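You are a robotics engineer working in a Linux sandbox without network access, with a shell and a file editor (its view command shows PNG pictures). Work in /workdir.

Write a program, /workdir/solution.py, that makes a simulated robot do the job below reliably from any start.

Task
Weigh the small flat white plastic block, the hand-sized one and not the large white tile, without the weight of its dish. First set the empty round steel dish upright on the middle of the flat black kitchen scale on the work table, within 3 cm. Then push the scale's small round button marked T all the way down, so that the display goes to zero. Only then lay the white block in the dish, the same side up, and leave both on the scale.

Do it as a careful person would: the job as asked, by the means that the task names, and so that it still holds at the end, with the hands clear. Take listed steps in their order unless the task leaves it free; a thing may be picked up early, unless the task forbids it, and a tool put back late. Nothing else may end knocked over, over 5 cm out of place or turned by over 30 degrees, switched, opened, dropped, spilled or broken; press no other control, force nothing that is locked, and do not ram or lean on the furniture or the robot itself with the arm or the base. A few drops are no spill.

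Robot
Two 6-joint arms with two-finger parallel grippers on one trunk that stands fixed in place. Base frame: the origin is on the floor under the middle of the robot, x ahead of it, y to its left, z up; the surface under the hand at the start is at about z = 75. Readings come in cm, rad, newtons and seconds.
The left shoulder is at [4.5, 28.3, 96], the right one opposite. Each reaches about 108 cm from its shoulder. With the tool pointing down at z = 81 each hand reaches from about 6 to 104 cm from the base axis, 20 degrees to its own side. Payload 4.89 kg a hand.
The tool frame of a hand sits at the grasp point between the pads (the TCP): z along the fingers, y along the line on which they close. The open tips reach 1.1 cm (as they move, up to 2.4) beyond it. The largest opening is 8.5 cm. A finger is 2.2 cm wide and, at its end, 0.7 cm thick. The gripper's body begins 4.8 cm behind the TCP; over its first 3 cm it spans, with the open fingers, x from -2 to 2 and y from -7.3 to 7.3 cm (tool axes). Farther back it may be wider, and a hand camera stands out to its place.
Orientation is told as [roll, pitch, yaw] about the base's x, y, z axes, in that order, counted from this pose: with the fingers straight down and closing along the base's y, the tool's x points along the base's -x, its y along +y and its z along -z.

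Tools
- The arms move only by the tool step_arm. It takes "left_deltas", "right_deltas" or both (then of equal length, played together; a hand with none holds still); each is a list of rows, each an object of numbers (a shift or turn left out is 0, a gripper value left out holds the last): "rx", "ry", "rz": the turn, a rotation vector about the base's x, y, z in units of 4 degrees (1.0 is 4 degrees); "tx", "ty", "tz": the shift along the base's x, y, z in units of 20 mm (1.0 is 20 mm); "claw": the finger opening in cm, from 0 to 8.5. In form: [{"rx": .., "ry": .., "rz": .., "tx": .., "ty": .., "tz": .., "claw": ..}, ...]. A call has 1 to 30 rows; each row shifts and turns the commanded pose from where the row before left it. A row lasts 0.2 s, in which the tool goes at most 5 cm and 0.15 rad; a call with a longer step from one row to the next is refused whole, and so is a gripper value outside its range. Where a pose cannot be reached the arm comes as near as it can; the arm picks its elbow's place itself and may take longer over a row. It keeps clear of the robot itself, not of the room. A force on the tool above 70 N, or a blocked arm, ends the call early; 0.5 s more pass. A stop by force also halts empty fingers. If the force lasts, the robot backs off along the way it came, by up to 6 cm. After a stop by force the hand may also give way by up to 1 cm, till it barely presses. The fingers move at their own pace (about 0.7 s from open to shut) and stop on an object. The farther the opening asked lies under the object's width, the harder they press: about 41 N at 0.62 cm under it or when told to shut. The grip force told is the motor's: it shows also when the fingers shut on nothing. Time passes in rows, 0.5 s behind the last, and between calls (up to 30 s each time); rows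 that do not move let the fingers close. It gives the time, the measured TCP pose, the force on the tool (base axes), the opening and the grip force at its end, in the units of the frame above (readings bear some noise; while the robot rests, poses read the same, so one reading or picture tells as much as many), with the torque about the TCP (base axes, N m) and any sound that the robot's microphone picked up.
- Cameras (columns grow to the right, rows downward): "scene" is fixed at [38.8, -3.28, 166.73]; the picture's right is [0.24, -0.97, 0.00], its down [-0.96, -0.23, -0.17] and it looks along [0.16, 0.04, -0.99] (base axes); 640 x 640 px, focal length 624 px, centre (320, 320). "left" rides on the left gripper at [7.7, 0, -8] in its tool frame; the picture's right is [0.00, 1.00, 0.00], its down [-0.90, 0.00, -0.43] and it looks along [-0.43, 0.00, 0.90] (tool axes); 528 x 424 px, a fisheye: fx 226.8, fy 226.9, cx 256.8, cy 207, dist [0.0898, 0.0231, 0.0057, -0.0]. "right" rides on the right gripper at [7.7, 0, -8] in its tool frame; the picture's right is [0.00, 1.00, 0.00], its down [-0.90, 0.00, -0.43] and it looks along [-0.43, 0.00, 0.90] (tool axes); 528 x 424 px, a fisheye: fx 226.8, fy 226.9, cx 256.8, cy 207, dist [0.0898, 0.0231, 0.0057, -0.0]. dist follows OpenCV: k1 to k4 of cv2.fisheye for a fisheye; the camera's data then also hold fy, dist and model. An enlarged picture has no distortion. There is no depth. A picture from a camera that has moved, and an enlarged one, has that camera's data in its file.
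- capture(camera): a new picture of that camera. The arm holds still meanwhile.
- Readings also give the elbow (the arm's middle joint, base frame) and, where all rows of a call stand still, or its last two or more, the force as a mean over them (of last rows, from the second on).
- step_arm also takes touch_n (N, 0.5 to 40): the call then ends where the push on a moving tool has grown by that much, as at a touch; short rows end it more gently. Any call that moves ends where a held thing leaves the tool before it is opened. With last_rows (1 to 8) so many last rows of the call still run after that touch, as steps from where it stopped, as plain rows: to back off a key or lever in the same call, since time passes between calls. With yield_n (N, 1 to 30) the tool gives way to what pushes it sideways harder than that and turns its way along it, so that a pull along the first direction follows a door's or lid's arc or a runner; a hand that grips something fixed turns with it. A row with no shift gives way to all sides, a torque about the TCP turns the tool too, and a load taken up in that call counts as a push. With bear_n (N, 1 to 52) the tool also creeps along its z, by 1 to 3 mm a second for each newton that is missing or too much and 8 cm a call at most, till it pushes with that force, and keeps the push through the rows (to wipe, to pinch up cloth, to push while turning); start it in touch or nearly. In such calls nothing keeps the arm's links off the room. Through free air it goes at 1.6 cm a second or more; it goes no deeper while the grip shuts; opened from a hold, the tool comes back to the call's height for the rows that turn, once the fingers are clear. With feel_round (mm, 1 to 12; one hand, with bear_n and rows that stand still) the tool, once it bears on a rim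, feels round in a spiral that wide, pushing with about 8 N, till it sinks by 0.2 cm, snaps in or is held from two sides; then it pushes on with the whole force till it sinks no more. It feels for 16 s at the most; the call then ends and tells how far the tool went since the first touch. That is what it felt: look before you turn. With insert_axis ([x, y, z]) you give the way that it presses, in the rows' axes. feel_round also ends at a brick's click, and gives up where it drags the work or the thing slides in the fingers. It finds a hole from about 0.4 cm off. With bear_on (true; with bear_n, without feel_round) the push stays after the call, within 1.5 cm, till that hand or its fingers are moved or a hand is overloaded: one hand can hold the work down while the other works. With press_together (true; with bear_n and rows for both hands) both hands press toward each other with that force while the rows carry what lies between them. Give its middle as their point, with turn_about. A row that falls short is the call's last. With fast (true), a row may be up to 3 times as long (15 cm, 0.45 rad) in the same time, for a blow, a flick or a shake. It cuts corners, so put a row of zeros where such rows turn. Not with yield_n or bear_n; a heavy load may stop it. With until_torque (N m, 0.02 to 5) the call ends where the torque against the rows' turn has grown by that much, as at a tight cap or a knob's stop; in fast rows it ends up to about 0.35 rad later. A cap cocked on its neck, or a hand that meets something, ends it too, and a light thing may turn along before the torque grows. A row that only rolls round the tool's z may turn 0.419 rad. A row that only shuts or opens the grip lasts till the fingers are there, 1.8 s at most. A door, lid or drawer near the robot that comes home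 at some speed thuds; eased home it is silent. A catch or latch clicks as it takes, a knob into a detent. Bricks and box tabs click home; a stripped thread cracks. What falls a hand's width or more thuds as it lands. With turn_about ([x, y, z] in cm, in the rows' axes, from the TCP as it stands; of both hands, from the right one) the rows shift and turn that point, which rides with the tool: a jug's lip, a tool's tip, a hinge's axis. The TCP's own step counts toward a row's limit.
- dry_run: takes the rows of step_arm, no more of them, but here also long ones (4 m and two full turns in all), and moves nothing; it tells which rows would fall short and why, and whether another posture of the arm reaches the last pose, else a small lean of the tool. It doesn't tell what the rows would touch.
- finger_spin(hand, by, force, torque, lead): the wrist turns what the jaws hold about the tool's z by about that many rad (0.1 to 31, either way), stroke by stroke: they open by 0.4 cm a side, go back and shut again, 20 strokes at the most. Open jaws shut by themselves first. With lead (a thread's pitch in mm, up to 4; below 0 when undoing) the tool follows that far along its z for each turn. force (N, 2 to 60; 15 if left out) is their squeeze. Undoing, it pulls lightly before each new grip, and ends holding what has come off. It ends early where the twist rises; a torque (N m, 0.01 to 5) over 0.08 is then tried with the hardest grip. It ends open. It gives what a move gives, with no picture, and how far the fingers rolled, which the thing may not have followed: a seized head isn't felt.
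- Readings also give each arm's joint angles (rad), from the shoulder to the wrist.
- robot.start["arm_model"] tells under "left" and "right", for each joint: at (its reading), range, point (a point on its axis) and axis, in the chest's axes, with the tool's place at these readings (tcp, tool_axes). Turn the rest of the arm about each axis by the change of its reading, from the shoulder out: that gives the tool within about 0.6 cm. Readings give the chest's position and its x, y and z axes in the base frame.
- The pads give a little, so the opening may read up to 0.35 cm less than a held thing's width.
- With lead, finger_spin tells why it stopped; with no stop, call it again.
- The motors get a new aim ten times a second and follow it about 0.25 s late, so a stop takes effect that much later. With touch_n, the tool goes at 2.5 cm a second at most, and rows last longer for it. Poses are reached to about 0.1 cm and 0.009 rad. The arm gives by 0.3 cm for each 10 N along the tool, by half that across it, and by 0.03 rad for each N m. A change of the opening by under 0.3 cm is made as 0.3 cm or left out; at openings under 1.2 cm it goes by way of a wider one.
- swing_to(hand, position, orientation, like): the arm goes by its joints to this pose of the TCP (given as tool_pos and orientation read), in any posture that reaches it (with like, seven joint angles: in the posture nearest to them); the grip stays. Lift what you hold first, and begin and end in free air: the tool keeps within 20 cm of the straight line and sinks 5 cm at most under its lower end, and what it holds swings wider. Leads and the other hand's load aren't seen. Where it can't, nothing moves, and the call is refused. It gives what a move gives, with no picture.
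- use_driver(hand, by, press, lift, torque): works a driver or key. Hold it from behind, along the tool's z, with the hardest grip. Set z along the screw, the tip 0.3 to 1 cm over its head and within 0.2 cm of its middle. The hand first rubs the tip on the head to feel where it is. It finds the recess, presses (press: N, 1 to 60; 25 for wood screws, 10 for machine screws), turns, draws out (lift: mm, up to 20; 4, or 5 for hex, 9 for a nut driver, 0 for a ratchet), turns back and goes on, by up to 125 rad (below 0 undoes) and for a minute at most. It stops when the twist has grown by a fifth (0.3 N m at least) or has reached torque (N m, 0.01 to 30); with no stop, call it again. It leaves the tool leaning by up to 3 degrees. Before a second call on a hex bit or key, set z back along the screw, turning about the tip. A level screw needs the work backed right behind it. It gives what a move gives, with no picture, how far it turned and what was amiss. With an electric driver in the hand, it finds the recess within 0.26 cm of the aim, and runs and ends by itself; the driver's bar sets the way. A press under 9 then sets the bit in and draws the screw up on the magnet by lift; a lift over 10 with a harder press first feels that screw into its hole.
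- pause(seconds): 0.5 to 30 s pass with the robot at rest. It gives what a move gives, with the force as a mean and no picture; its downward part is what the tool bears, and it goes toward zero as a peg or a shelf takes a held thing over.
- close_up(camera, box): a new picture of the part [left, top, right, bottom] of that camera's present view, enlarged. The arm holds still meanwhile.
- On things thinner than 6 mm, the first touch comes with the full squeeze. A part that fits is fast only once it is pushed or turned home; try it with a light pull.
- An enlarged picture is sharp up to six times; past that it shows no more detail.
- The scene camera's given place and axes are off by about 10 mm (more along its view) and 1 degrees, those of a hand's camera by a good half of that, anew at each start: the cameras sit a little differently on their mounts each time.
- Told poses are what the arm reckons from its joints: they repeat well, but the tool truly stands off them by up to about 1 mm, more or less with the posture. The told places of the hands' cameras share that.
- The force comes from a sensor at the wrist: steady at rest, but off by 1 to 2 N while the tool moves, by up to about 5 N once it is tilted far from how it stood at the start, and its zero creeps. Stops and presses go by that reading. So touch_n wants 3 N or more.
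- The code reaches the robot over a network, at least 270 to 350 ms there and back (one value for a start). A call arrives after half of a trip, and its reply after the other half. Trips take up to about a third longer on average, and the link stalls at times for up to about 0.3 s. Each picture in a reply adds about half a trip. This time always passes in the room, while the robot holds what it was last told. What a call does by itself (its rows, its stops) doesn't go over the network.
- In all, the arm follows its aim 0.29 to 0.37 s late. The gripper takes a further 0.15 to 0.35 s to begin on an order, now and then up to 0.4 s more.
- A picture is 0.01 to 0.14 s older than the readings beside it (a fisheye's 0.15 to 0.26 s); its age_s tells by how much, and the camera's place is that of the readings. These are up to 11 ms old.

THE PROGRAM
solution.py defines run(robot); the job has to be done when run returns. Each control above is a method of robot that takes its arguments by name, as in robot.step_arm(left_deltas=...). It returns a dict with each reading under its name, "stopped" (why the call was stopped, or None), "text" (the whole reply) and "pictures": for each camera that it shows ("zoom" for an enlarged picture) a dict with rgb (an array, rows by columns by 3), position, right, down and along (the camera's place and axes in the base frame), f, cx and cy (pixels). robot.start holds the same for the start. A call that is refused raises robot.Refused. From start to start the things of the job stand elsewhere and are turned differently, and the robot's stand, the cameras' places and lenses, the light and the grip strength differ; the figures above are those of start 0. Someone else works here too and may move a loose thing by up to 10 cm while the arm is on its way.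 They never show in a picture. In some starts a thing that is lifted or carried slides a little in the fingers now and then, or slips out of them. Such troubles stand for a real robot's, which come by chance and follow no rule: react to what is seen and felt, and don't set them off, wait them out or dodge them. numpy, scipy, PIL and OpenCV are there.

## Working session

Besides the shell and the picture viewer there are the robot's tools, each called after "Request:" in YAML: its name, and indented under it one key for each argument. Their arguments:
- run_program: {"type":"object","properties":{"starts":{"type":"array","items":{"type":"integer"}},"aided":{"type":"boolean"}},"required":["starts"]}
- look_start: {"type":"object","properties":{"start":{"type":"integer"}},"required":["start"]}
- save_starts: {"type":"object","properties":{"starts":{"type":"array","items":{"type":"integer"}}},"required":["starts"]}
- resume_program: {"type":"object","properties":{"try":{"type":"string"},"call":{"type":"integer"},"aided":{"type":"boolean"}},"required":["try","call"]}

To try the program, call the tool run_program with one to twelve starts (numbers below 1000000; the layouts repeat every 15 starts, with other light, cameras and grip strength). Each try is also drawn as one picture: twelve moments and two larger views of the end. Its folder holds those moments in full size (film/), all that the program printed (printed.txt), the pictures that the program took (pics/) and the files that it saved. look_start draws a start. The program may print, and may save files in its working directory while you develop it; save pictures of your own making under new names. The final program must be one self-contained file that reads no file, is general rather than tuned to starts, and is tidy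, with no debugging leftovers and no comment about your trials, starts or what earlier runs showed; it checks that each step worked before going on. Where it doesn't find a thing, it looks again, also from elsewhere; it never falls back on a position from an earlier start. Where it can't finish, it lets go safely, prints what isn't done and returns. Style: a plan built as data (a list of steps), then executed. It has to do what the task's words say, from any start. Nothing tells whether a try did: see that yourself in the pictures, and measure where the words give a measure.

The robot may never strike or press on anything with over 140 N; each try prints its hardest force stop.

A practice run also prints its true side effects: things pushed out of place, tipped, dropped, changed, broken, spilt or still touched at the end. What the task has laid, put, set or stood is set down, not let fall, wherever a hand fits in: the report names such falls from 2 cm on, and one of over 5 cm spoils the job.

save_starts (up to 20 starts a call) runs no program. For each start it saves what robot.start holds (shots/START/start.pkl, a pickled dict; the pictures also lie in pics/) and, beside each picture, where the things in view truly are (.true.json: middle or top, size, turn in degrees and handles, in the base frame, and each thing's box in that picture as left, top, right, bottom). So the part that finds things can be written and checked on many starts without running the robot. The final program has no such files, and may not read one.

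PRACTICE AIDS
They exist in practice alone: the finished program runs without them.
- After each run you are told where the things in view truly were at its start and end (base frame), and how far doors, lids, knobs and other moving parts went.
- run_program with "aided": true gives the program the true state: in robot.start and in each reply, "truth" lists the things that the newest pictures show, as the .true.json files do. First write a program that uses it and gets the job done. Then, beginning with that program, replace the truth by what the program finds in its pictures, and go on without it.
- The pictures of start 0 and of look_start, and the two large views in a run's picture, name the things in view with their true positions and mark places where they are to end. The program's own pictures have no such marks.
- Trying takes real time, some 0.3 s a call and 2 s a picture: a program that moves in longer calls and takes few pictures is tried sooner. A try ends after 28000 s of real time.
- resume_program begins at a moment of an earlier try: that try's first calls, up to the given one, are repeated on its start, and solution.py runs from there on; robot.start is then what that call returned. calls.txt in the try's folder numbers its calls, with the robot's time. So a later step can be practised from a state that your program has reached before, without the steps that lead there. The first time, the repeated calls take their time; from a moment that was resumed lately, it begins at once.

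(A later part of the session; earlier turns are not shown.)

```bash
cd /workdir && cat dev/p4.py
```

```text
# ---------------------------------------------------------------- the job

SURVEY = [tool((44, 22, 102), 0, 20), tool((45, 6, 95), -35, 25), tool((45, -12, 96), 0, 30),
          tool((45, -22, 92), 45, 20)]
IDLE = tool((28, -48, 108))
DETOURS = [(0, 0, 0), (0, 0, 3), (0, 0, 7), (-5, 0, 2), (-10, 0, 6), (-5, 8, 8), (-16, 0, 14)]
HOVER = 3.4
ROOM = 1.5
ON_SCALE = ("table", "scale", "dish", "block")

# Finger openings round a thing, on it, and the range that they read when they hold it.
Jaws = namedtuple("Jaws", "open shut least most")
JAWS = {"dish": Jaws(3.0, 0.0, 0.1, 1.2), "block": Jaws(8.0, 5.0, 5.5, 6.8)}
Load = namedtuple("Load", "name in_hand taken_from")


def dish_grips():
    """Hand poses in the dish's frame that pinch its wall, with what speaks against each."""
    for bearing, lean, flip in product(range(0, 360, 15), (0, 8, 15), (0, 180)):
        wall = flat(0, 0, 0, bearing - 90) @ frame((0, 7.2, DISH_TOP), turn(X, -18))
        grip = wall @ tool((0, 0, -2.5), flip, lean)
        yield backed(grip, tip_reach(0.4)), 0.3 * abs(lean - 8)


def block_grips():
    """Hand poses in the block's frame that take it by its long sides."""
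    for yaw, lean, offset in product((90, -90), (0, 10, -10, 20, -20), (0, -1, 1)):
        grip = tool((0, offset - 0.2, 0.25 + 1.1 * abs(np.sin(np.radians(lean)))), yaw, lean)
        yield backed(grip, tip_reach(BLOCK_WIDTH)), 0.3 * abs(lean) + 4 * abs(offset)


def block_presses():
    """Hand poses in the block's frame with both finger tips on its top."""
    for yaw, lean in product(range(0, 360, 30), (15, 30)):
        press = tool((0, -0.2, BLOCK_TOP), yaw, lean) @ frame((-1.1, 0, -tip_reach(3.5)))
        yield press, 0.4 * lean + 6 * abs(np.sin(np.radians(yaw)))


def slide_between(start, end):
    """A move on the table as one vector: shift along x and y, and turn as way at the block's corners."""
    shift, spin = difference(start, end)
    return np.array([shift[0], shift[1], 5 * spin[2]])


def awkwardness(pose):
    """How far the hand is turned from having its camera towards the robot."""
    return 0.1 * abs(np.degrees(np.arctan2(-pose[1, 0], -pose[0, 0])) + 10)


class Job:
    """What the robot knows of the table, and the things that its left hand can do there."""

    def __init__(self, robot):
        self.robot, self.arm = robot, Arm(robot, "left")
        self.mount = np.zeros(6)
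        self.at, self.unsure, self.snags = {}, set(), []
        self.load = None
        self.surveyed = self.tared = self.withdrawn = False
        self.push, self.survey_rise = 15.0, 0.0

    # ------------------------------------------------------------ clearance and routes

    def gap(self, points, radii=0.0, touching=()):
        """Least distance from spheres to the things on the table, bar the load and those named."""
        skipped = (*touching, self.load and self.load.name)
        return min((distances(name, pose, points) - radii).min()
                   for name, pose in self.at.items() if name not in skipped)

    def clearance(self, pose, opening, touching=()):
        """Room round the arm and its load with the hand at a pose."""
        links = self.arm.spheres(pose)
        if links is None:
            return -np.inf
        hand = hand_spheres(round(opening, 1))
        if self.load:
            hand = np.r_[hand, np.pad(apply(self.load.in_hand, SKINS[self.load.name]), ((0, 0), (0, 1)))]
        return self.gap(np.r_[links[:, :3], apply(pose, hand[:, :3])], np.r_[links[:, 3], hand[:, 3]], touching)

    def best(self, options, room_at, room=ROOM, least=0.4):
        """The cheapest option with enough room or, failing that, the roomiest if it will do; else None."""
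        roomiest, most = None, least
        for option, _ in sorted(options, key=lambda pair: pair[1]):
            found = room_at(option)
            if found >= room:
                return option
            if found > most:
                roomiest, most = option, found
        return roomiest

    def route(self, goal):
        """Corners of a clear way to a pose; it may be as tight as its ends only near them."""
        start, opening = self.arm.pose, self.arm.opening
        first, last = (min(self.clearance(pose, opening), ROOM) - 0.15 for pose in (start, goal))
        rise = goal[2, 3] - start[2, 3]
        ways = [[start, shifted(start, out), shifted(goal, back), goal] for out, back
                in product(DETOURS + [(0, 0, max(rise, 0))], DETOURS + [(0, 0, max(-rise, 0))])]
        for way in sorted(ways, key=lambda way: poses_along(way, 100)[-1][1]):
            samples = poses_along(way)
            total = samples[-1][1]
            if all(self.clearance(pose, opening) >= min(ROOM - 0.2, first + 0.1 * gone, last + 0.1 * (total - gone))
                   for stagger in (2, 0, 1, 3) for pose, gone in samples[stagger::4]):
                return way[1:]
        raise Setback("there is no clear way for the hand")

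    def travel(self, goal, opening=None):
        self.withdrawn = False
        if opening is not None and opening < self.arm.opening - 0.3:
            self.arm.grip(opening)
        for pose in self.route(goal):
            self.arm.move(pose, 1.8 if self.load else 3.0)
        if opening is not None and opening > self.arm.opening + 0.3:
            self.arm.grip(opening)

    # ------------------------------------------------------------ looking

    def look(self):
        picture = self.robot.capture(camera="left")["pictures"]["left"]
        return View(picture, self.arm.pose, self.arm.opening, self.mount)

    def look_from(self, pose):
        self.travel(pose, 8.5)
        return self.look()

    def look_at(self, target, yaw, distance=15.0):
        """A picture of a spot from about that side, from as steeply above as the room allows."""
        def room_at(pose):
            rims = np.c_[ring(5.0, 6), np.full(6, 2.0)] + target
            sight = np.linspace(apply(pose, (7.7, 0, -8)), rims, 14)[:-1].reshape(-1, 3)
            return min(self.clearance(pose, 8.5), 3 * distances("locker", self.at["locker"], sight).min() + 3)

        options = [(tool(target, yaw + swing, lean) @ frame((-3, 0, -distance)), lean + 0.6 * abs(swing))
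                   for lean in (0, 12, 24, 36, 48) for swing in (0, -20, 20, -40, 40)]
        pose = self.best(options, room_at, room=3.0, least=ROOM)
        if pose is None:
            raise Setback("there is no room to look closely")
        return self.look_from(pose)

    def search(self, name, views, area=WORK_AREA):
        return find(THINGS[name], views, area, (TABLE, TABLE + SCALE_TOP) if name != "scale" else ())

    def survey(self):
        """Clear the view, find the furniture, calibrate the hand camera and find the three things."""
        for side in ("right", "left"):
            arm = Arm(self.robot, side)
            arm.readings = self.arm.readings
            arm.move(shifted(arm.pose, -max(arm.pose[0, 3] - 42, 0) * X), 4.0)
            if side == "right":
                arm.move(IDLE, 4.0)
        views = []
        for pose in SURVEY:
            self.arm.move(shifted(pose, self.survey_rise * Z))
            views.append(self.look())
        self.survey_rise += 4.0
        self.locate(views, ("locker", "scale"))
        views += [self.look_at(apply(self.at["scale"], (-2, -4, 0)), yaw, distance)
                  for yaw, distance in ((-60, 16), (0, 10), (60, 16))]
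        if not self.locate(views, THINGS):
            raise Setback("the hand camera could not be calibrated")
        self.surveyed = True

    def locate(self, views, names):
        """Calibrate on these views and find things in them; tells whether the calibration held."""
        mount = calibrate(views)
        if mount is not None:
            self.mount = mount
            for view in views:
                view.pose = view.mounted(mount)
        for name in names:
            pose = self.search(name, views)
            if pose is None:
                raise Setback(f"the {name} was not found")
            self.at[name] = pose
        self.at["table"] = self.at["locker"]
        return mount is not None

    def refresh(self):
        """Look again, from two sides, at each thing that was handled or may have moved."""
        for attempt in range(8):
            if not self.unsure:
                return
            name = next(name for name in ("dish", "block", "scale") if name in self.unsure)
            target = self.at[name][:3, 3]
            yaws = (30, -35) if self.arm.pose[1, 0] < 0 else (-35, 30)
            views = [self.look_at(target, yaw + 20 * (attempt % 3 - 1) * (attempt > 0)) for yaw in yaws]
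            area = target[[0, 0, 1, 1]] + [-18, 18, -18, 18]
            for other in sorted(self.unsure):
                if other != name and apart(self.at[other], self.at[name]) > 8:
                    continue
                pose = self.search(other, views, area)
                if pose is not None:
                    self.at[other] = pose
                    if np.linalg.norm(pose[:2, 3] - target[:2]) < 9:
                        self.unsure.discard(other)
                elif other == name and attempt % 2:
                    pose = self.search(name, views + [self.look_from(pose) for pose in SURVEY])
                    self.at[name] = self.at[name] if pose is None else pose
        if self.unsure:
            raise Setback(f"lost sight of the {' and the '.join(sorted(self.unsure))}")

    def confirm(self, name, view):
        """Make sure that a resting thing is where it was, and note its place more finely."""
        pose, support = fit(THINGS[name], self.at[name], [view], RESTING)
        if support < THINGS[name].least_support or apart(pose, self.at[name]) > 1.5:
            self.unsure.add(name)
            raise Setback(f"the {name} is not where it was")
        self.at[name] = pose

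    def check_load(self):
        """See how the load sits in the fingers; gives the picture."""
        name, view = self.load.name, self.look()
        fits = [fit(THINGS[name], self.arm.pose @ frame(rotation=turn(Y, swing)) @ self.load.in_hand,
                    [view], LOOSE, (1.2, 0.8, 0.5, 0.3, 0.2)) for swing in (0, -10, 10, -20, 20)]
        pose, support = max(fits, key=lambda found: found[1])
        if fits[0][1] > support - 0.03:
            pose, support = fits[0]
        if not self.holds(name) or support < THINGS[name].least_support - 0.1:
            raise Setback(f"the {name} does not sit in the fingers as it should")
        self.load = self.load._replace(in_hand=inverse(self.arm.pose) @ pose)
        self.at[name] = pose
        return view

    # ------------------------------------------------------------ taking and leaving

    def holds(self, name):
        return JAWS[name].least < self.arm.opening < JAWS[name].most

    def beneath(self, name):
        """What a thing may be lying on."""
        if self.at[name][2, 3] < TABLE + 0.3:
            return ("table",)
        return ("table", "scale", "dish") if apart(self.at[name], self.at["dish"]) < 6 else ("table", "scale")

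    def reach_room(self, name, pose, opening):
        touching = (name, *self.beneath(name))
        return min(self.clearance(pose, opening, touching), self.clearance(backed(pose, HOVER), opening, touching))

    def choose_grip(self, name, grips, room, least=0.4, place=None):
        """The handiest grip on a thing that has room, where the thing is or at another place."""
        place = self.at[name] if place is None else place

        def room_at(grip):
            found = self.reach_room(name, place @ grip, JAWS[name].open)
            if name == "dish":
                return min(found, self.clearance(self.over_pan(place) @ grip, JAWS[name].open, ON_SCALE))
            return found

        options = [(grip, cost + awkwardness(place @ grip)) for grip, cost in grips if awkwardness(place @ grip) < 12]
        return self.best(options, room_at, room, least)

    def hover_over(self, name, spot, opening, height=HOVER):
        """Bring the hand just short of a pose in a thing's frame, and see that the thing is still there."""
        self.travel(backed(self.at[name] @ spot, height), opening)
        self.confirm(name, self.look())
        self.arm.move(backed(self.at[name] @ spot, height), 1.0)
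        return self.at[name] @ spot

    def take(self, name, grip, lift):
        if grip is None:
            raise Setback(f"there is no room to take the {name}")
        pose = self.hover_over(name, grip, JAWS[name].open)
        self.unsure.add(name)
        if self.arm.feel(pose, 6.0, 0.5) and np.linalg.norm(difference(self.arm.pose, pose)[0]) > 0.4:
            raise Setback(f"the fingers met something on the way to the {name}")
        self.arm.grip(JAWS[name].shut)
        self.load = Load(name, inverse(self.arm.pose) @ self.at[name], self.at[name])
        if not self.holds(name):
            raise Setback(f"the fingers missed the {name}")
        self.arm.move(shifted(self.arm.pose, lift * Z), 0.8)
        self.check_load()

    def hand_for(self, pose):
        """Where the hand has to be for its load to have this pose."""
        return pose @ inverse(self.load.in_hand)

    def put(self, pose, leeway, seat=None):
        """Lower the load on to its place by touch, seat it with a light push if asked, and let go."""
        goal = self.hand_for(pose)
        self.arm.move(shifted(goal, (self.arm.pose[2, 3] - goal[2, 3]) * Z), 0.8)
        touched = self.arm.feel(shifted(goal, -1.0 * Z), 4.0, 0.2)
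        if self.holds(self.load.name) and (not touched or self.arm.pose[2, 3] > goal[2, 3] + leeway):
            raise Setback(f"the {self.load.name} did not come down where it should")
        if seat and self.holds(self.load.name):
            self.arm.bear(seat)
        self.release()

    def release(self):
        name, self.load = self.load.name, self.load._replace(taken_from=None)
        if self.holds(name):
            self.at[name] = self.arm.pose @ self.load.in_hand
        self.arm.grip(min(JAWS[name].open, 7.4))
        self.load = None
        self.arm.move(backed(self.arm.pose, HOVER), 1.0)

    def let_go(self):
        """Leave the hand empty and free; a load goes back to where it came from if it can."""
        try:
            if self.load and self.holds(self.load.name):
                origin = self.load.taken_from
                if apart(origin, self.arm.pose @ self.load.in_hand) > 1.0:
                    self.travel(self.hand_for(shifted(origin, 2.5 * Z)))
        except Setback as setback:
            print(f"Could not take the {self.load.name} back: {setback}.")
        if self.load:
            self.at[self.load.name] = self.arm.pose @ self.load.in_hand
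            if self.holds(self.load.name):
                self.arm.feel(shifted(self.arm.pose, (TABLE - 1.0 - self.at[self.load.name][2, 3]) * Z), 4.0)
            self.unsure |= {"dish", "scale"}
            self.release()
        elif self.at and self.clearance(self.arm.pose, self.arm.opening) < ROOM:
            self.arm.move(backed(self.arm.pose, HOVER), 1.0)

    # ------------------------------------------------------------ the dish

    def over_pan(self, dish, rise=0.0):
        return flat(*apply(self.at["scale"], PAN) + rise * Z, yaw_of(dish))

    def dish_is_centred(self):
        dish = self.at["dish"]
        pan = self.over_pan(dish)
        return apart(dish, pan) < 1.5 and abs(dish[2, 3] - pan[2, 3]) < 0.6 and tilt_of(dish) < 5

    def set_dish(self):
        laden = self.block_is_in_dish()
        grip = self.choose_grip("dish", dish_grips(), room=2.0)
        self.take("dish", grip, max(TABLE + SCALE_TOP + 1.8 - self.at["dish"][2, 3], 1.0))
        self.tared = self.tared and laden
        self.unsure.add("scale")
        if laden:
            self.at["block"] = shifted(self.over_pan(self.at["block"], DISH_FLOOR), -50 * Z)
        self.travel(self.hand_for(self.over_pan(self.at["dish"], 1.8)))
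        view = self.check_load()
        view.hide(apply(self.at["dish"], SKINS["dish"]))
        if fit(THINGS["scale"], self.at["scale"], [view], RESTING, (0.5, 0.3), least_seen=0.1)[1] < 0.4:
            raise Setback("the scale is not where it was")
        self.put(self.over_pan(self.at["dish"]), 1.2)

    # ------------------------------------------------------------ the button

    def tare(self):
        if self.block_is_in_dish():
            raise Setback("the dish is not empty")
        scale = self.at["scale"]
        presses = [backed(tool(BUTTON, yaw, lean), tip_reach(0)) for yaw in range(0, 360, 15) for lean in (0, 8)]
        press = self.best([(press, awkwardness(scale @ press) + 500 * (1 + press[2, 2])) for press in presses],
                          lambda press: self.reach_room("scale", scale @ press, 0.0), room=1.0, least=0.2)
        if press is None:
            raise Setback("there is no room to reach the button")
        pose = self.hover_over("scale", press, 0.0, 3.0)
        if not self.arm.feel(backed(pose, -1.0), 4.0, 0.2) or self.arm.pose[2, 3] > pose[2, 3] + 0.6:
            raise Setback("the fingers did not come down on the button")
        self.arm.bear(self.push)
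        self.arm.move(backed(pose, HOVER), 1.5)
        for yaw in (0, -35, 35):
            view = self.look_at(apply(self.at["scale"], (-4, 0, SCALE_TOP)), yaw)
            self.confirm("scale", view)
            self.confirm("dish", view)
            if shows_zero(view, self.at["scale"]):
                self.tared = True
                return
        self.push = min(self.push + 12, 50)
        raise Setback("the display does not show zero")

    # ------------------------------------------------------------ the block

    def block_is_in_dish(self):
        inside = inverse(self.at["dish"]) @ self.at["block"]
        return apart(inside, np.eye(4)) < 1.5 and inside[2, 3] < DISH_FLOOR + 1.7 and tilt_of(inside) < 15

    def block_is_free(self):
        return self.at["block"][2, 3] > TABLE + 0.3 or self.choose_grip("block", block_grips(), 2.0, 2.0) is not None

    def slide_plan(self):
        """A press on the block and a pose to slide it to, at which the fingers have room round it."""
        start, locker = self.at["block"], self.at["locker"]
        presses = sorted(block_presses(), key=lambda pair: pair[1] + awkwardness(start @ pair[0]))
        presses = [press for press, _ in presses if self.reach_room("block", start @ press, 3.5) > ROOM][:8]
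        grips = [grip for grip in block_grips() if grip[1] < 7]

        def block_gap(pose):
            return self.gap(apply(pose, SKINS["block"]), touching=("block", "table"))

        def repeats_snag(end):
            move = slide_between(start, end)
            return any(move @ snag > 0.6 * np.linalg.norm(move) * np.linalg.norm(snag) for snag in self.snags)

        ends = [nudged(start, locker[:3, :3] @ (x, y, 0), np.radians(spin) * Z) for x, y, spin
                in product((0, 1, -1, 2.5, -2.5, 5, -5), range(-12, 25, 3), range(-90, 91, 15))]
        for end in sorted(ends, key=lambda end: np.linalg.norm(slide_between(start, end))):
            if (inverse(locker) @ end)[0, 3] < TABLE_EDGE + 3.5 or block_gap(end) < 1.0 or repeats_snag(end):
                continue
            way = [pose for pose, _ in poses_along([start, end], 2.0)]
            if min(map(block_gap, way)) < min(block_gap(start) - 0.1, 0.6):
                continue
            if self.choose_grip("block", grips, 2.5, 2.5, end) is None:
                continue
            for press in presses:
                if all(self.reach_room("block", pose @ press, 3.5) > ROOM for pose in way[::-1]):
                    return press, end
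        raise Setback("there is no way to slide the block into the open")

    def slide_block(self):
        press, end = self.slide_plan()
        pose = self.hover_over("block", press, 3.5)
        self.unsure.add("block")
        if not self.arm.feel(backed(pose, -0.7), 4.0) or self.arm.pose[2, 3] > pose[2, 3] + 0.6:
            raise Setback("the fingers did not come down on the block")
        self.arm.bear(8.0, *difference(pose, end @ press))
        self.at["block"] = end
        self.arm.move(backed(self.arm.pose, HOVER), 1.5)
        self.refresh()
        lag = slide_between(self.at["block"], end)
        if np.linalg.norm(lag) > 2.0:
            self.snags.append(lag)

    def over_dish(self, yaw, rise=0.0):
        return flat(*apply(self.at["dish"], (0, 0, DISH_FLOOR + rise)), yaw) @ frame((0.17, 0.04, 0))

    def lay_block(self):
        self.take("block", self.choose_grip("block", block_grips(), room=2.5), 2.0)
        above = DISH_TOP - DISH_FLOOR + 1.3
        now = yaw_of(self.at["block"])

        def room_at(yaw):
            return min(self.clearance(self.hand_for(self.over_dish(yaw, above)), BLOCK_WIDTH, ("dish",)),
                       self.clearance(self.hand_for(self.over_dish(yaw)), 7.4, ON_SCALE))

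        yaw = self.best([(now + spin, 0.04 * abs(spin) + awkwardness(self.hand_for(self.over_dish(now + spin))))
                         for spin in range(-120, 121, 15)], room_at, room=1.2)
        if yaw is None:
            raise Setback("there is no room to lay the block in the dish")
        beside = flat(*apply(self.at["locker"], (-7.5, 0, 0))[:1], self.at["dish"][1, 3] - 18, TABLE + 2.0, now)
        if beside[1, 3] > self.at["block"][1, 3] + 3 and self.clearance(self.hand_for(beside), BLOCK_WIDTH) > ROOM:
            self.travel(self.hand_for(beside))
        self.travel(self.hand_for(self.over_dish(yaw, above)))
        view = self.check_load()
        view.hide(apply(self.at["block"], SKINS["block"] * [1.08, 1.05, 1]))
        self.confirm("dish", view)
        if not self.dish_is_centred():
            raise Setback("the dish has left the middle of the scale")
        self.unsure |= {"dish", "scale"}
        self.put(self.over_dish(yaw_of(self.at["block"])), 2.2, seat=7.0)

    # ------------------------------------------------------------ the end

    def withdraw(self):
        view = self.look_from(SURVEY[0])
        for name in ("scale", "dish", "block"):
            self.confirm(name, view)
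        self.withdrawn = True


# ---------------------------------------------------------------- the plan

Step = namedtuple("Step", "aim action done tries")
PLAN = [
    Step("find the scale, the dish and the block", Job.survey, lambda job: job.surveyed, 3),
    Step("look again at what has moved", Job.refresh, lambda job: not job.unsure, 20),
    Step("set the dish on the middle of the scale", Job.set_dish, Job.dish_is_centred, 6),
    Step("push T so that the display shows zero", Job.tare, lambda job: job.tared, 6),
    Step("slide the block to where the fingers fit round it", Job.slide_block,
         lambda job: job.block_is_in_dish() or job.block_is_free(), 5),
    Step("lay the block in the dish", Job.lay_block, Job.block_is_in_dish, 6),
    Step("take the hand clear", Job.withdraw, lambda job: job.withdrawn, 4),
]


def run(robot):
    job, tried = Job(robot), Counter()
    while True:
        step = next((step for step in PLAN if not step.done(job)), None)
        if step is None:
            print("Done: the block lies in the dish on the tared scale.")
            return
        if tried[step.aim] == step.tries:
            print("Not done:", "; ".join(later.aim for later in PLAN[PLAN.index(step):]))
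            return
        tried[step.aim] += 1
        try:
            step.action(job)
        except Setback as setback:
            print(f"While trying to {step.aim}: {setback}.")
            job.let_go()
```

Request:
run_program:
  starts: [0,1,2,3,4,5,6,7]
  aided: true

```text
start 0: the program ran to its end; ended at 251 s after 109 calls; force stops 0; side effects: none; picture: runs/009_start0/film.png
truly, at the start (base frame, cm): steel parts dish middle [61.6, -6.7, 77.1], turned 178.0 degrees; kitchen scale pan top [67.8, 14.0, 76.8], turned -90.0 degrees; kitchen scale tare button middle [57.4, 8.5, 76.9], slid to -0.0 (shut 0.0, open 0.2); white plastic block middle [57.6, -25.3, 75.7], turned 10.0 degrees; dish top [61.6, -6.7, 76.4], turned 178.0 degrees; laptop tray middle [73.2, -23.8, 98.5], turned to -0.0 degrees (shut 0.0, open 40.0); lens locker door middle [65.6, -23.3, 82.7], turned to 0.0 degrees (shut 0.0, open 100.0); tray side clamp middle [69.1, -3.5, 97.6], slid to 0.0 (shut 0.0, open 6.4); tray side clamp middle [69.0, -44.1, 97.6], slid to 0.0 (shut 0.0, open 6.4); aluminium lens locker middle [72.2, -24.6, 83.1], turned -90.0 degrees; kitchen scale middle [66.0, 14.0, 75.9], turned -90.0 degrees; steel test disc middle [61.4, -39.6, 75.1], turned -70.0 degrees; stop screw middle [58.7, -47.8, 77.9], turned -90.0 degrees; coiled motor lead middle [84.2, -37.3, 77.3], turned -90.0 degrees; steel tag middle [82.7, 40.1, 75.5], turned -73.0 degrees; laptop middle [92.0, 17.5, 75.9], turned -90.0 degrees
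truly, at the end (base frame, cm): steel parts dish middle [67.2, 14.1, 78.9], turned 180.0 degrees; kitchen scale pan top [67.8, 14.0, 76.8], turned -90.0 degrees; kitchen scale tare button middle [57.4, 8.5, 76.9], slid to -0.0 (shut 0.0, open 0.2); white plastic block middle [67.2, 14.4, 79.7], turned 87.0 degrees; dish top [67.2, 14.1, 78.2], turned 180.0 degrees; kitchen scale middle [66.0, 14.0, 75.9], turned -90.0 degrees; tray side clamp middle [69.1, -3.5, 97.6], slid to 0.0 (shut 0.0, open 6.4); tray side clamp middle [69.0, -44.1, 97.6], slid to 0.0 (shut 0.0, open 6.4); stop screw middle [58.7, -47.8, 77.9], turned -90.0 degrees
truly, parts that move: kitchen scale tare button slides from 0 (shut) to 2 (open) mm: -0 at the start, -0 to 2 on the way, -0 at the end; laptop tray turns from 0 (shut) to 40 (open) degrees: -0 at the start, -0 to -0 on the way, -0 at the end; lens locker door turns from 0 (shut) to 100 (open) degrees: 0 at the start, 0 to 0 on the way, 0 at the end; tray side clamp slides from 0 (shut) to 64 (open) mm: 0 at the start, 0 to 0 on the way, 0 at the end; next design key slides from 0 (shut) to 2 (open) mm: -0 at the start, -0 to -0 on the way, -0 at the end; mark key slides from 0 (shut) to 2 (open) mm: -0 at the start, -0 to -0 on the way, -0 at the end; frame key slides from 0 (shut) to 2 (open) mm: -0 at the start, -0 to -0 on the way, -0 at the end; laptop lid turns from 0 (shut) to 120 (open) degrees: 106 at the start, 106 to 106 on the way, 106 at the end
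Done: the block lies in the dish on the tared scale.

start 1: the program ran to its end; ended at 194 s after 85 calls; force stops 0; side effects: none; picture: runs/009_start1/film.png
truly, at the start (base frame, cm): steel parts dish middle [65.5, 5.0, 77.1], turned -90.0 degrees; kitchen scale pan top [72.8, 24.0, 76.8], turned -90.0 degrees; kitchen scale tare button middle [62.4, 18.5, 76.9], slid to -0.0 (shut 0.0, open 0.2); white plastic block middle [61.3, -22.9, 75.7], turned 91.0 degrees; dish top [65.5, 5.0, 76.4], turned -90.0 degrees; laptop tray middle [78.2, -13.8, 98.5], turned to -0.0 degrees (shut 0.0, open 40.0); tray side clamp middle [74.0, -34.1, 97.6], slid to 0.0 (shut 0.0, open 6.4); lens locker door middle [70.6, -13.3, 82.7], turned to 0.0 degrees (shut 0.0, open 100.0); kitchen scale middle [71.0, 24.0, 75.9], turned -90.0 degrees; tray side clamp middle [74.1, 6.5, 97.6], slid to 0.0 (shut 0.0, open 6.4); aluminium lens locker middle [77.2, -14.6, 83.1], turned -90.0 degrees; spare lens middle [77.5, -13.1, 78.8], turned -90.0 degrees; steel test disc middle [66.4, -29.6, 75.1], turned -70.0 degrees; stop screw middle [63.7, -37.8, 77.9], turned -90.0 degrees; steel tag middle [87.7, 50.1, 75.5], turned -73.0 degrees; motor lead middle [80.6, -27.2, 75.6]
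truly, at the end (base frame, cm): steel parts dish middle [72.4, 24.1, 78.9], turned -96.0 degrees; kitchen scale pan top [72.8, 24.0, 76.8], turned -90.0 degrees; kitchen scale tare button middle [62.4, 18.5, 76.9], slid to -0.0 (shut 0.0, open 0.2); white plastic block middle [72.3, 24.5, 79.9], turned 91.0 degrees; dish top [72.4, 24.1, 78.2], turned -96.0 degrees; tray side clamp middle [74.1, 6.5, 97.6], slid to 0.0 (shut 0.0, open 6.4); kitchen scale middle [71.0, 24.0, 75.9], turned -90.0 degrees
truly, parts that move: kitchen scale tare button slides from 0 (shut) to 2 (open) mm: -0 at the start, -0 to 2 on the way, -0 at the end; laptop tray turns from 0 (shut) to 40 (open) degrees: -0 at the start, -0 to -0 on the way, -0 at the end; tray side clamp slides from 0 (shut) to 64 (open) mm: 0 at the start, 0 to 0 on the way, 0 at the end; lens locker door turns from 0 (shut) to 100 (open) degrees: 0 at the start, 0 to 0 on the way, 0 at the end; frame key slides from 0 (shut) to 2 (open) mm: -0 at the start, -0 to -0 on the way, -0 at the end; next design key slides from 0 (shut) to 2 (open) mm: -0 at the start, -0 to -0 on the way, -0 at the end; mark key slides from 0 (shut) to 2 (open) mm: -0 at the start, -0 to -0 on the way, -0 at the end; laptop lid turns from 0 (shut) to 120 (open) degrees: 106 at the start, 106 to 106 on the way, 106 at the end
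While trying to set the dish on the middle of the scale: the dish is not where it was.
Done: the block lies in the dish on the tared scale.

start 2: the program ran to its end; ended at 177 s after 78 calls; force stops 0; side effects: none; picture: runs/009_start2/film.png
truly, at the start (base frame, cm): steel parts dish middle [70.7, -0.3, 77.1], turned 83.0 degrees; kitchen scale pan top [72.8, 19.0, 76.8], turned -90.0 degrees; kitchen scale tare button middle [62.4, 13.5, 76.9], slid to -0.0 (shut 0.0, open 0.2); white plastic block middle [63.1, -23.2, 75.7], turned -90.0 degrees; dish top [70.7, -0.3, 76.4], turned 83.0 degrees; tray side clamp middle [74.0, -39.1, 97.6], slid to 0.0 (shut 0.0, open 6.4); laptop tray middle [78.2, -18.8, 98.5], turned to -0.0 degrees (shut 0.0, open 40.0); lens locker door middle [70.6, -18.3, 82.7], turned to 0.0 degrees (shut 0.0, open 100.0); kitchen scale middle [71.0, 19.0, 75.9], turned -90.0 degrees; aluminium lens locker middle [77.2, -19.6, 83.1], turned -90.0 degrees; steel test disc middle [66.4, -34.6, 75.1], turned -70.0 degrees; stop screw middle [63.7, -42.8, 77.9], turned -90.0 degrees; tray side clamp middle [74.1, 1.5, 97.6], slid to 0.0 (shut 0.0, open 6.4); coiled motor lead middle [89.2, -32.3, 77.3], turned -90.0 degrees; white backing tile middle [74.2, -54.4, 78.0], turned -90.0 degrees; steel tag middle [87.7, 45.1, 75.5], turned -73.0 degrees
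truly, at the end (base frame, cm): steel parts dish middle [72.2, 19.2, 78.9], turned 86.0 degrees; kitchen scale pan top [72.8, 19.0, 76.8], turned -90.0 degrees; kitchen scale tare button middle [62.4, 13.5, 76.9], slid to -0.0 (shut 0.0, open 0.2); white plastic block middle [72.3, 19.0, 80.0], turned -90.0 degrees; dish top [72.2, 19.2, 78.2], turned 86.0 degrees; tray side clamp middle [74.1, 1.5, 97.6], slid to 0.0 (shut 0.0, open 6.4); kitchen scale middle [71.0, 19.0, 75.9], turned -90.0 degrees
truly, parts that move: kitchen scale tare button slides from 0 (shut) to 2 (open) mm: -0 at the start, -0 to 2 on the way, -0 at the end; tray side clamp slides from 0 (shut) to 64 (open) mm: 0 at the start, 0 to 0 on the way, 0 at the end; laptop tray turns from 0 (shut) to 40 (open) degrees: -0 at the start, -0 to -0 on the way, -0 at the end; lens locker door turns from 0 (shut) to 100 (open) degrees: 0 at the start, 0 to 0 on the way, 0 at the end; next design key slides from 0 (shut) to 2 (open) mm: -0 at the start, -0 to -0 on the way, -0 at the end; mark key slides from 0 (shut) to 2 (open) mm: -0 at the start, -0 to -0 on the way, -0 at the end; frame key slides from 0 (shut) to 2 (open) mm: -0 at the start, -0 to -0 on the way, -0 at the end; laptop lid turns from 0 (shut) to 120 (open) degrees: 106 at the start, 106 to 106 on the way, 106 at the end
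Done: the block lies in the dish on the tared scale.

start 3: the program ran to its end; ended at 228 s after 97 calls; force stops 0; side effects: none; picture: runs/009_start3/film.png
truly, at the start (base frame, cm): steel parts dish middle [60.5, -5.0, 77.1], turned -90.0 degrees; kitchen scale pan top [67.8, 14.0, 76.8], turned -90.0 degrees; kitchen scale tare button middle [57.4, 8.5, 76.9], slid to -0.0 (shut 0.0, open 0.2); white plastic block middle [57.2, -23.4, 75.7], turned -23.0 degrees; dish top [60.5, -5.0, 76.4], turned -90.0 degrees; laptop tray middle [73.2, -23.8, 98.5], turned to -0.0 degrees (shut 0.0, open 40.0); lens locker door middle [65.6, -23.3, 82.7], turned to 0.0 degrees (shut 0.0, open 100.0); tray side clamp middle [69.0, -44.1, 97.6], slid to 0.0 (shut 0.0, open 6.4); aluminium lens locker middle [72.2, -24.6, 83.1], turned -90.0 degrees; tray side clamp middle [69.1, -3.5, 97.6], slid to 0.0 (shut 0.0, open 6.4); kitchen scale middle [66.0, 14.0, 75.9], turned -90.0 degrees; steel test disc middle [61.4, -39.6, 75.1], turned -70.0 degrees; stop screw middle [58.7, -47.8, 77.9], turned -90.0 degrees; round metal plug middle [75.9, -42.0, 75.8], turned -86.0 degrees; steel tag middle [82.7, 40.1, 75.5], turned -73.0 degrees; laptop middle [92.0, 17.5, 75.9], turned -90.0 degrees
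truly, at the end (base frame, cm): steel parts dish middle [67.3, 14.0, 78.9], turned -91.0 degrees; kitchen scale pan top [67.8, 14.0, 76.8], turned -90.0 degrees; kitchen scale tare button middle [57.4, 8.5, 76.9], slid to -0.0 (shut 0.0, open 0.2); white plastic block middle [67.4, 13.7, 80.0], turned -88.0 degrees; dish top [67.3, 14.0, 78.2], turned -91.0 degrees; kitchen scale middle [66.0, 14.0, 75.9], turned -90.0 degrees; tray side clamp middle [69.1, -3.5, 97.6], slid to 0.0 (shut 0.0, open 6.4); tray side clamp middle [69.0, -44.1, 97.6], slid to 0.0 (shut 0.0, open 6.4); stop screw middle [58.7, -47.8, 77.9], turned -90.0 degrees
truly, parts that move: kitchen scale tare button slides from 0 (shut) to 2 (open) mm: -0 at the start, -0 to 2 on the way, -0 at the end; laptop tray turns from 0 (shut) to 40 (open) degrees: -0 at the start, -0 to -0 on the way, -0 at the end; lens locker door turns from 0 (shut) to 100 (open) degrees: 0 at the start, 0 to 0 on the way, 0 at the end; tray side clamp slides from 0 (shut) to 64 (open) mm: 0 at the start, 0 to 0 on the way, 0 at the end; mark key slides from 0 (shut) to 2 (open) mm: -0 at the start, -0 to -0 on the way, -0 at the end; next design key slides from 0 (shut) to 2 (open) mm: -0 at the start, -0 to -0 on the way, -0 at the end; laptop lid turns from 0 (shut) to 120 (open) degrees: 106 at the start, 106 to 106 on the way, 106 at the end; frame key slides from 0 (shut) to 2 (open) mm: -0 at the start, -0 to -0 on the way, -0 at the end
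Done: the block lies in the dish on the tared scale.

start 4: the program ran to its end; ended at 171 s after 76 calls; force stops 0; side effects: none; picture: runs/009_start4/film.png
truly, at the start (base frame, cm): steel parts dish middle [65.6, -0.3, 77.1], turned -14.0 degrees; kitchen scale pan top [67.8, 19.0, 76.8], turned -90.0 degrees; kitchen scale tare button middle [57.4, 13.5, 76.9], slid to -0.0 (shut 0.0, open 0.2); white plastic block middle [58.1, -23.2, 75.7], turned -90.0 degrees; dish top [65.6, -0.3, 76.4], turned -14.0 degrees; laptop tray middle [73.2, -18.8, 98.5], turned to -0.0 degrees (shut 0.0, open 40.0); lens locker door middle [65.6, -18.3, 82.7], turned to 0.0 degrees (shut 0.0, open 100.0); tray side clamp middle [69.1, 1.5, 97.6], slid to 0.0 (shut 0.0, open 6.4); aluminium lens locker middle [72.2, -19.6, 83.1], turned -90.0 degrees; tray side clamp middle [69.0, -39.1, 97.6], slid to 0.0 (shut 0.0, open 6.4); kitchen scale middle [66.0, 19.0, 75.9], turned -90.0 degrees; steel test disc middle [61.4, -34.6, 75.1], turned -70.0 degrees; stop screw middle [58.7, -42.8, 77.9], turned -90.0 degrees; steel tag middle [82.7, 45.1, 75.5], turned -73.0 degrees; steel tag middle [82.7, 51.7, 75.5], turned -84.0 degrees
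truly, at the end (base frame, cm): steel parts dish middle [67.4, 19.1, 78.9], turned -10.0 degrees; kitchen scale pan top [67.8, 19.0, 76.8], turned -90.0 degrees; kitchen scale tare button middle [57.4, 13.5, 76.9], slid to -0.0 (shut 0.0, open 0.2); white plastic block middle [67.5, 18.8, 80.0], turned -90.0 degrees; dish top [67.4, 19.1, 78.2], turned -10.0 degrees; tray side clamp middle [69.1, 1.5, 97.6], slid to 0.0 (shut 0.0, open 6.4); kitchen scale middle [66.0, 19.0, 75.9], turned -90.0 degrees; tray side clamp middle [69.0, -39.1, 97.6], slid to 0.0 (shut 0.0, open 6.4); stop screw middle [58.7, -42.8, 77.9], turned -90.0 degrees
truly, parts that move: kitchen scale tare button slides from 0 (shut) to 2 (open) mm: -0 at the start, -0 to 2 on the way, -0 at the end; laptop tray turns from 0 (shut) to 40 (open) degrees: -0 at the start, -0 to -0 on the way, -0 at the end; lens locker door turns from 0 (shut) to 100 (open) degrees: 0 at the start, 0 to 0 on the way, 0 at the end; tray side clamp slides from 0 (shut) to 64 (open) mm: 0 at the start, 0 to 0 on the way, 0 at the end; laptop lid turns from 0 (shut) to 120 (open) degrees: 106 at the start, 106 to 106 on the way, 106 at the end; next design key slides from 0 (shut) to 2 (open) mm: -0 at the start, -0 to -0 on the way, -0 at the end; mark key slides from 0 (shut) to 2 (open) mm: -0 at the start, -0 to -0 on the way, -0 at the end; frame key slides from 0 (shut) to 2 (open) mm: -0 at the start, -0 to -0 on the way, -0 at the end
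Done: the block lies in the dish on the tared scale.

start 5: the program ran to its end; ended at 166 s after 70 calls; force stops 0; side effects: none; picture: runs/009_start5/film.png
truly, at the start (base frame, cm): steel parts dish middle [60.5, 0.0, 77.1], turned -90.0 degrees; kitchen scale pan top [67.8, 19.0, 76.8], turned -90.0 degrees; kitchen scale tare button middle [57.4, 13.5, 76.9], slid to -0.0 (shut 0.0, open 0.2); white plastic block middle [56.6, -16.2, 75.7], turned 87.0 degrees; dish top [60.5, 0.0, 76.4], turned -90.0 degrees; laptop tray middle [73.2, -18.8, 98.5], turned to -0.0 degrees (shut 0.0, open 40.0); lens locker door middle [65.6, -18.3, 82.7], turned to 0.0 degrees (shut 0.0, open 100.0); tray side clamp middle [69.1, 1.5, 97.6], slid to 0.0 (shut 0.0, open 6.4); aluminium lens locker middle [72.2, -19.6, 83.1], turned -90.0 degrees; tray side clamp middle [69.0, -39.1, 97.6], slid to 0.0 (shut 0.0, open 6.4); kitchen scale middle [66.0, 19.0, 75.9], turned -90.0 degrees; steel test disc middle [61.4, -34.6, 75.1], turned -70.0 degrees; steel tag middle [82.7, 45.1, 75.5], turned -73.0 degrees; stop screw middle [58.7, -42.8, 77.9], turned -90.0 degrees; steel tag middle [82.7, 51.7, 75.5], turned -84.0 degrees; coiled motor lead middle [84.2, -32.3, 77.3], turned -90.0 degrees
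truly, at the end (base frame, cm): steel parts dish middle [67.6, 19.0, 78.9], turned -87.0 degrees; kitchen scale pan top [67.8, 19.0, 76.8], turned -90.0 degrees; kitchen scale tare button middle [57.4, 13.5, 76.9], slid to -0.0 (shut 0.0, open 0.2); white plastic block middle [67.4, 19.3, 79.9], turned 88.0 degrees; dish top [67.6, 19.0, 78.2], turned -87.0 degrees; tray side clamp middle [69.1, 1.5, 97.6], slid to 0.0 (shut 0.0, open 6.4); kitchen scale middle [66.0, 19.0, 75.9], turned -90.0 degrees; tray side clamp middle [69.0, -39.1, 97.6], slid to 0.0 (shut 0.0, open 6.4); stop screw middle [58.7, -42.8, 77.9], turned -90.0 degrees
truly, parts that move: kitchen scale tare button slides from 0 (shut) to 2 (open) mm: -0 at the start, -0 to 2 on the way, -0 at the end; laptop tray turns from 0 (shut) to 40 (open) degrees: -0 at the start, -0 to -0 on the way, -0 at the end; lens locker door turns from 0 (shut) to 100 (open) degrees: 0 at the start, 0 to 0 on the way, 0 at the end; tray side clamp slides from 0 (shut) to 64 (open) mm: 0 at the start, 0 to 0 on the way, 0 at the end; stop key slides from 0 (shut) to 2 (open) mm: -0 at the start, -0 to -0 on the way, -0 at the end; frame key slides from 0 (shut) to 2 (open) mm: -0 at the start, -0 to -0 on the way, -0 at the end; next design key slides from 0 (shut) to 2 (open) mm: -0 at the start, -0 to -0 on the way, -0 at the end; laptop lid turns from 0 (shut) to 120 (open) degrees: 106 at the start, 106 to 106 on the way, 106 at the end
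Done: the block lies in the dish on the tared scale.

start 6: the program ran to its end; ended at 235 s after 103 calls; force stops 0; side effects: none; picture: runs/009_start6/film.png
truly, at the start (base frame, cm): steel parts dish middle [64.4, -1.4, 77.1], turned -176.0 degrees; kitchen scale pan top [67.8, 19.0, 76.8], turned -90.0 degrees; kitchen scale tare button middle [57.4, 13.5, 76.9], slid to -0.0 (shut 0.0, open 0.2); white plastic block middle [57.0, -21.2, 75.7], turned -18.0 degrees; dish top [64.4, -1.4, 76.4], turned -176.0 degrees; laptop tray middle [73.2, -18.8, 98.5], turned to -0.0 degrees (shut 0.0, open 40.0); tray side clamp middle [69.0, -39.1, 97.6], slid to 0.0 (shut 0.0, open 6.4); lens locker door middle [65.6, -18.3, 82.7], turned to 0.0 degrees (shut 0.0, open 100.0); tray side clamp middle [69.1, 1.5, 97.6], slid to 0.0 (shut 0.0, open 6.4); aluminium lens locker middle [72.2, -19.6, 83.1], turned -90.0 degrees; steel test disc middle [61.4, -34.6, 75.1], turned -70.0 degrees; stop screw middle [58.7, -42.8, 77.9], turned -90.0 degrees; kitchen scale middle [66.0, 19.0, 75.9], turned -90.0 degrees; motor lead middle [75.6, -32.2, 75.6]; round metal plug middle [75.9, -37.0, 75.8], turned -86.0 degrees; coiled motor lead middle [84.2, -32.3, 77.3], turned -90.0 degrees
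truly, at the end (base frame, cm): steel parts dish middle [67.6, 19.1, 78.9], turned 176.0 degrees; kitchen scale pan top [67.8, 19.0, 76.8], turned -90.0 degrees; kitchen scale tare button middle [57.4, 13.5, 76.9], slid to -0.0 (shut 0.0, open 0.2); white plastic block middle [67.6, 19.3, 79.8], turned 83.0 degrees; dish top [67.6, 19.1, 78.2], turned 176.0 degrees; tray side clamp middle [69.1, 1.5, 97.6], slid to 0.0 (shut 0.0, open 6.4); kitchen scale middle [66.0, 19.0, 75.9], turned -90.0 degrees; tray side clamp middle [69.0, -39.1, 97.6], slid to 0.0 (shut 0.0, open 6.4); stop screw middle [58.7, -42.8, 77.9], turned -90.0 degrees
truly, parts that move: kitchen scale tare button slides from 0 (shut) to 2 (open) mm: -0 at the start, -0 to 2 on the way, -0 at the end; laptop tray turns from 0 (shut) to 40 (open) degrees: -0 at the start, -0 to -0 on the way, -0 at the end; tray side clamp slides from 0 (shut) to 64 (open) mm: 0 at the start, 0 to 0 on the way, 0 at the end; lens locker door turns from 0 (shut) to 100 (open) degrees: 0 at the start, 0 to 0 on the way, 0 at the end; next design key slides from 0 (shut) to 2 (open) mm: -0 at the start, -0 to -0 on the way, -0 at the end; mark key slides from 0 (shut) to 2 (open) mm: -0 at the start, -0 to -0 on the way, -0 at the end; laptop lid turns from 0 (shut) to 120 (open) degrees: 106 at the start, 106 to 106 on the way, 106 at the end; frame key slides from 0 (shut) to 2 (open) mm: -0 at the start, -0 to -0 on the way, -0 at the end
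While trying to set the dish on the middle of the scale: the dish is not where it was.
Done: the block lies in the dish on the tared scale.

start 7: the program ran to its end; ended at 196 s after 86 calls; force stops 0; side effects: none; picture: runs/009_start7/film.png
truly, at the start (base frame, cm): steel parts dish middle [69.1, 5.3, 77.1], turned -166.0 degrees; kitchen scale pan top [72.8, 24.0, 76.8], turned -90.0 degrees; kitchen scale tare button middle [62.4, 18.5, 76.9], slid to -0.0 (shut 0.0, open 0.2); white plastic block middle [61.7, -15.3, 75.7], turned -156.0 degrees; dish top [69.1, 5.3, 76.4], turned -166.0 degrees; laptop tray middle [78.2, -13.8, 98.5], turned to -0.0 degrees (shut 0.0, open 40.0); tray side clamp middle [74.0, -34.1, 97.6], slid to 0.0 (shut 0.0, open 6.4); lens locker door middle [70.6, -13.3, 82.7], turned to 0.0 degrees (shut 0.0, open 100.0); aluminium lens locker middle [77.2, -14.6, 83.1], turned -90.0 degrees; tray side clamp middle [74.1, 6.5, 97.6], slid to 0.0 (shut 0.0, open 6.4); steel test disc middle [66.4, -29.6, 75.1], turned -70.0 degrees; kitchen scale middle [71.0, 24.0, 75.9], turned -90.0 degrees; stop screw middle [63.7, -37.8, 77.9], turned -90.0 degrees; white backing tile middle [74.2, -49.4, 78.0], turned -90.0 degrees; rotary lead middle [99.5, -40.6, 82.4]; blue stepper drive middle [104.8, -28.6, 79.4], turned -96.0 degrees
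truly, at the end (base frame, cm): steel parts dish middle [72.5, 24.1, 78.9], turned -173.0 degrees; kitchen scale pan top [72.8, 24.0, 76.8], turned -90.0 degrees; kitchen scale tare button middle [62.4, 18.5, 76.9], slid to -0.0 (shut 0.0, open 0.2); white plastic block middle [72.6, 23.8, 80.0], turned -96.0 degrees; dish top [72.5, 24.1, 78.2], turned -173.0 degrees; tray side clamp middle [74.1, 6.5, 97.6], slid to 0.0 (shut 0.0, open 6.4); kitchen scale middle [71.0, 24.0, 75.9], turned -90.0 degrees
truly, parts that move: kitchen scale tare button slides from 0 (shut) to 2 (open) mm: -0 at the start, -0 to 2 on the way, -0 at the end; laptop tray turns from 0 (shut) to 40 (open) degrees: -0 at the start, -0 to -0 on the way, -0 at the end; tray side clamp slides from 0 (shut) to 64 (open) mm: 0 at the start, 0 to 0 on the way, 0 at the end; lens locker door turns from 0 (shut) to 100 (open) degrees: 0 at the start, 0 to 0 on the way, 0 at the end; laptop lid turns from 0 (shut) to 120 (open) degrees: 106 at the start, 106 to 106 on the way, 106 at the end; stop key slides from 0 (shut) to 2 (open) mm: -0 at the start, -0 to -0 on the way, -0 at the end; next design key slides from 0 (shut) to 2 (open) mm: -0 at the start, -0 to -0 on the way, -0 at the end; mark key slides from 0 (shut) to 2 (open) mm: -0 at the start, -0 to -0 on the way, -0 at the end
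While trying to set the dish on the middle of the scale: the dish is not where it was.
Done: the block lies in the dish on the tared scale.
```

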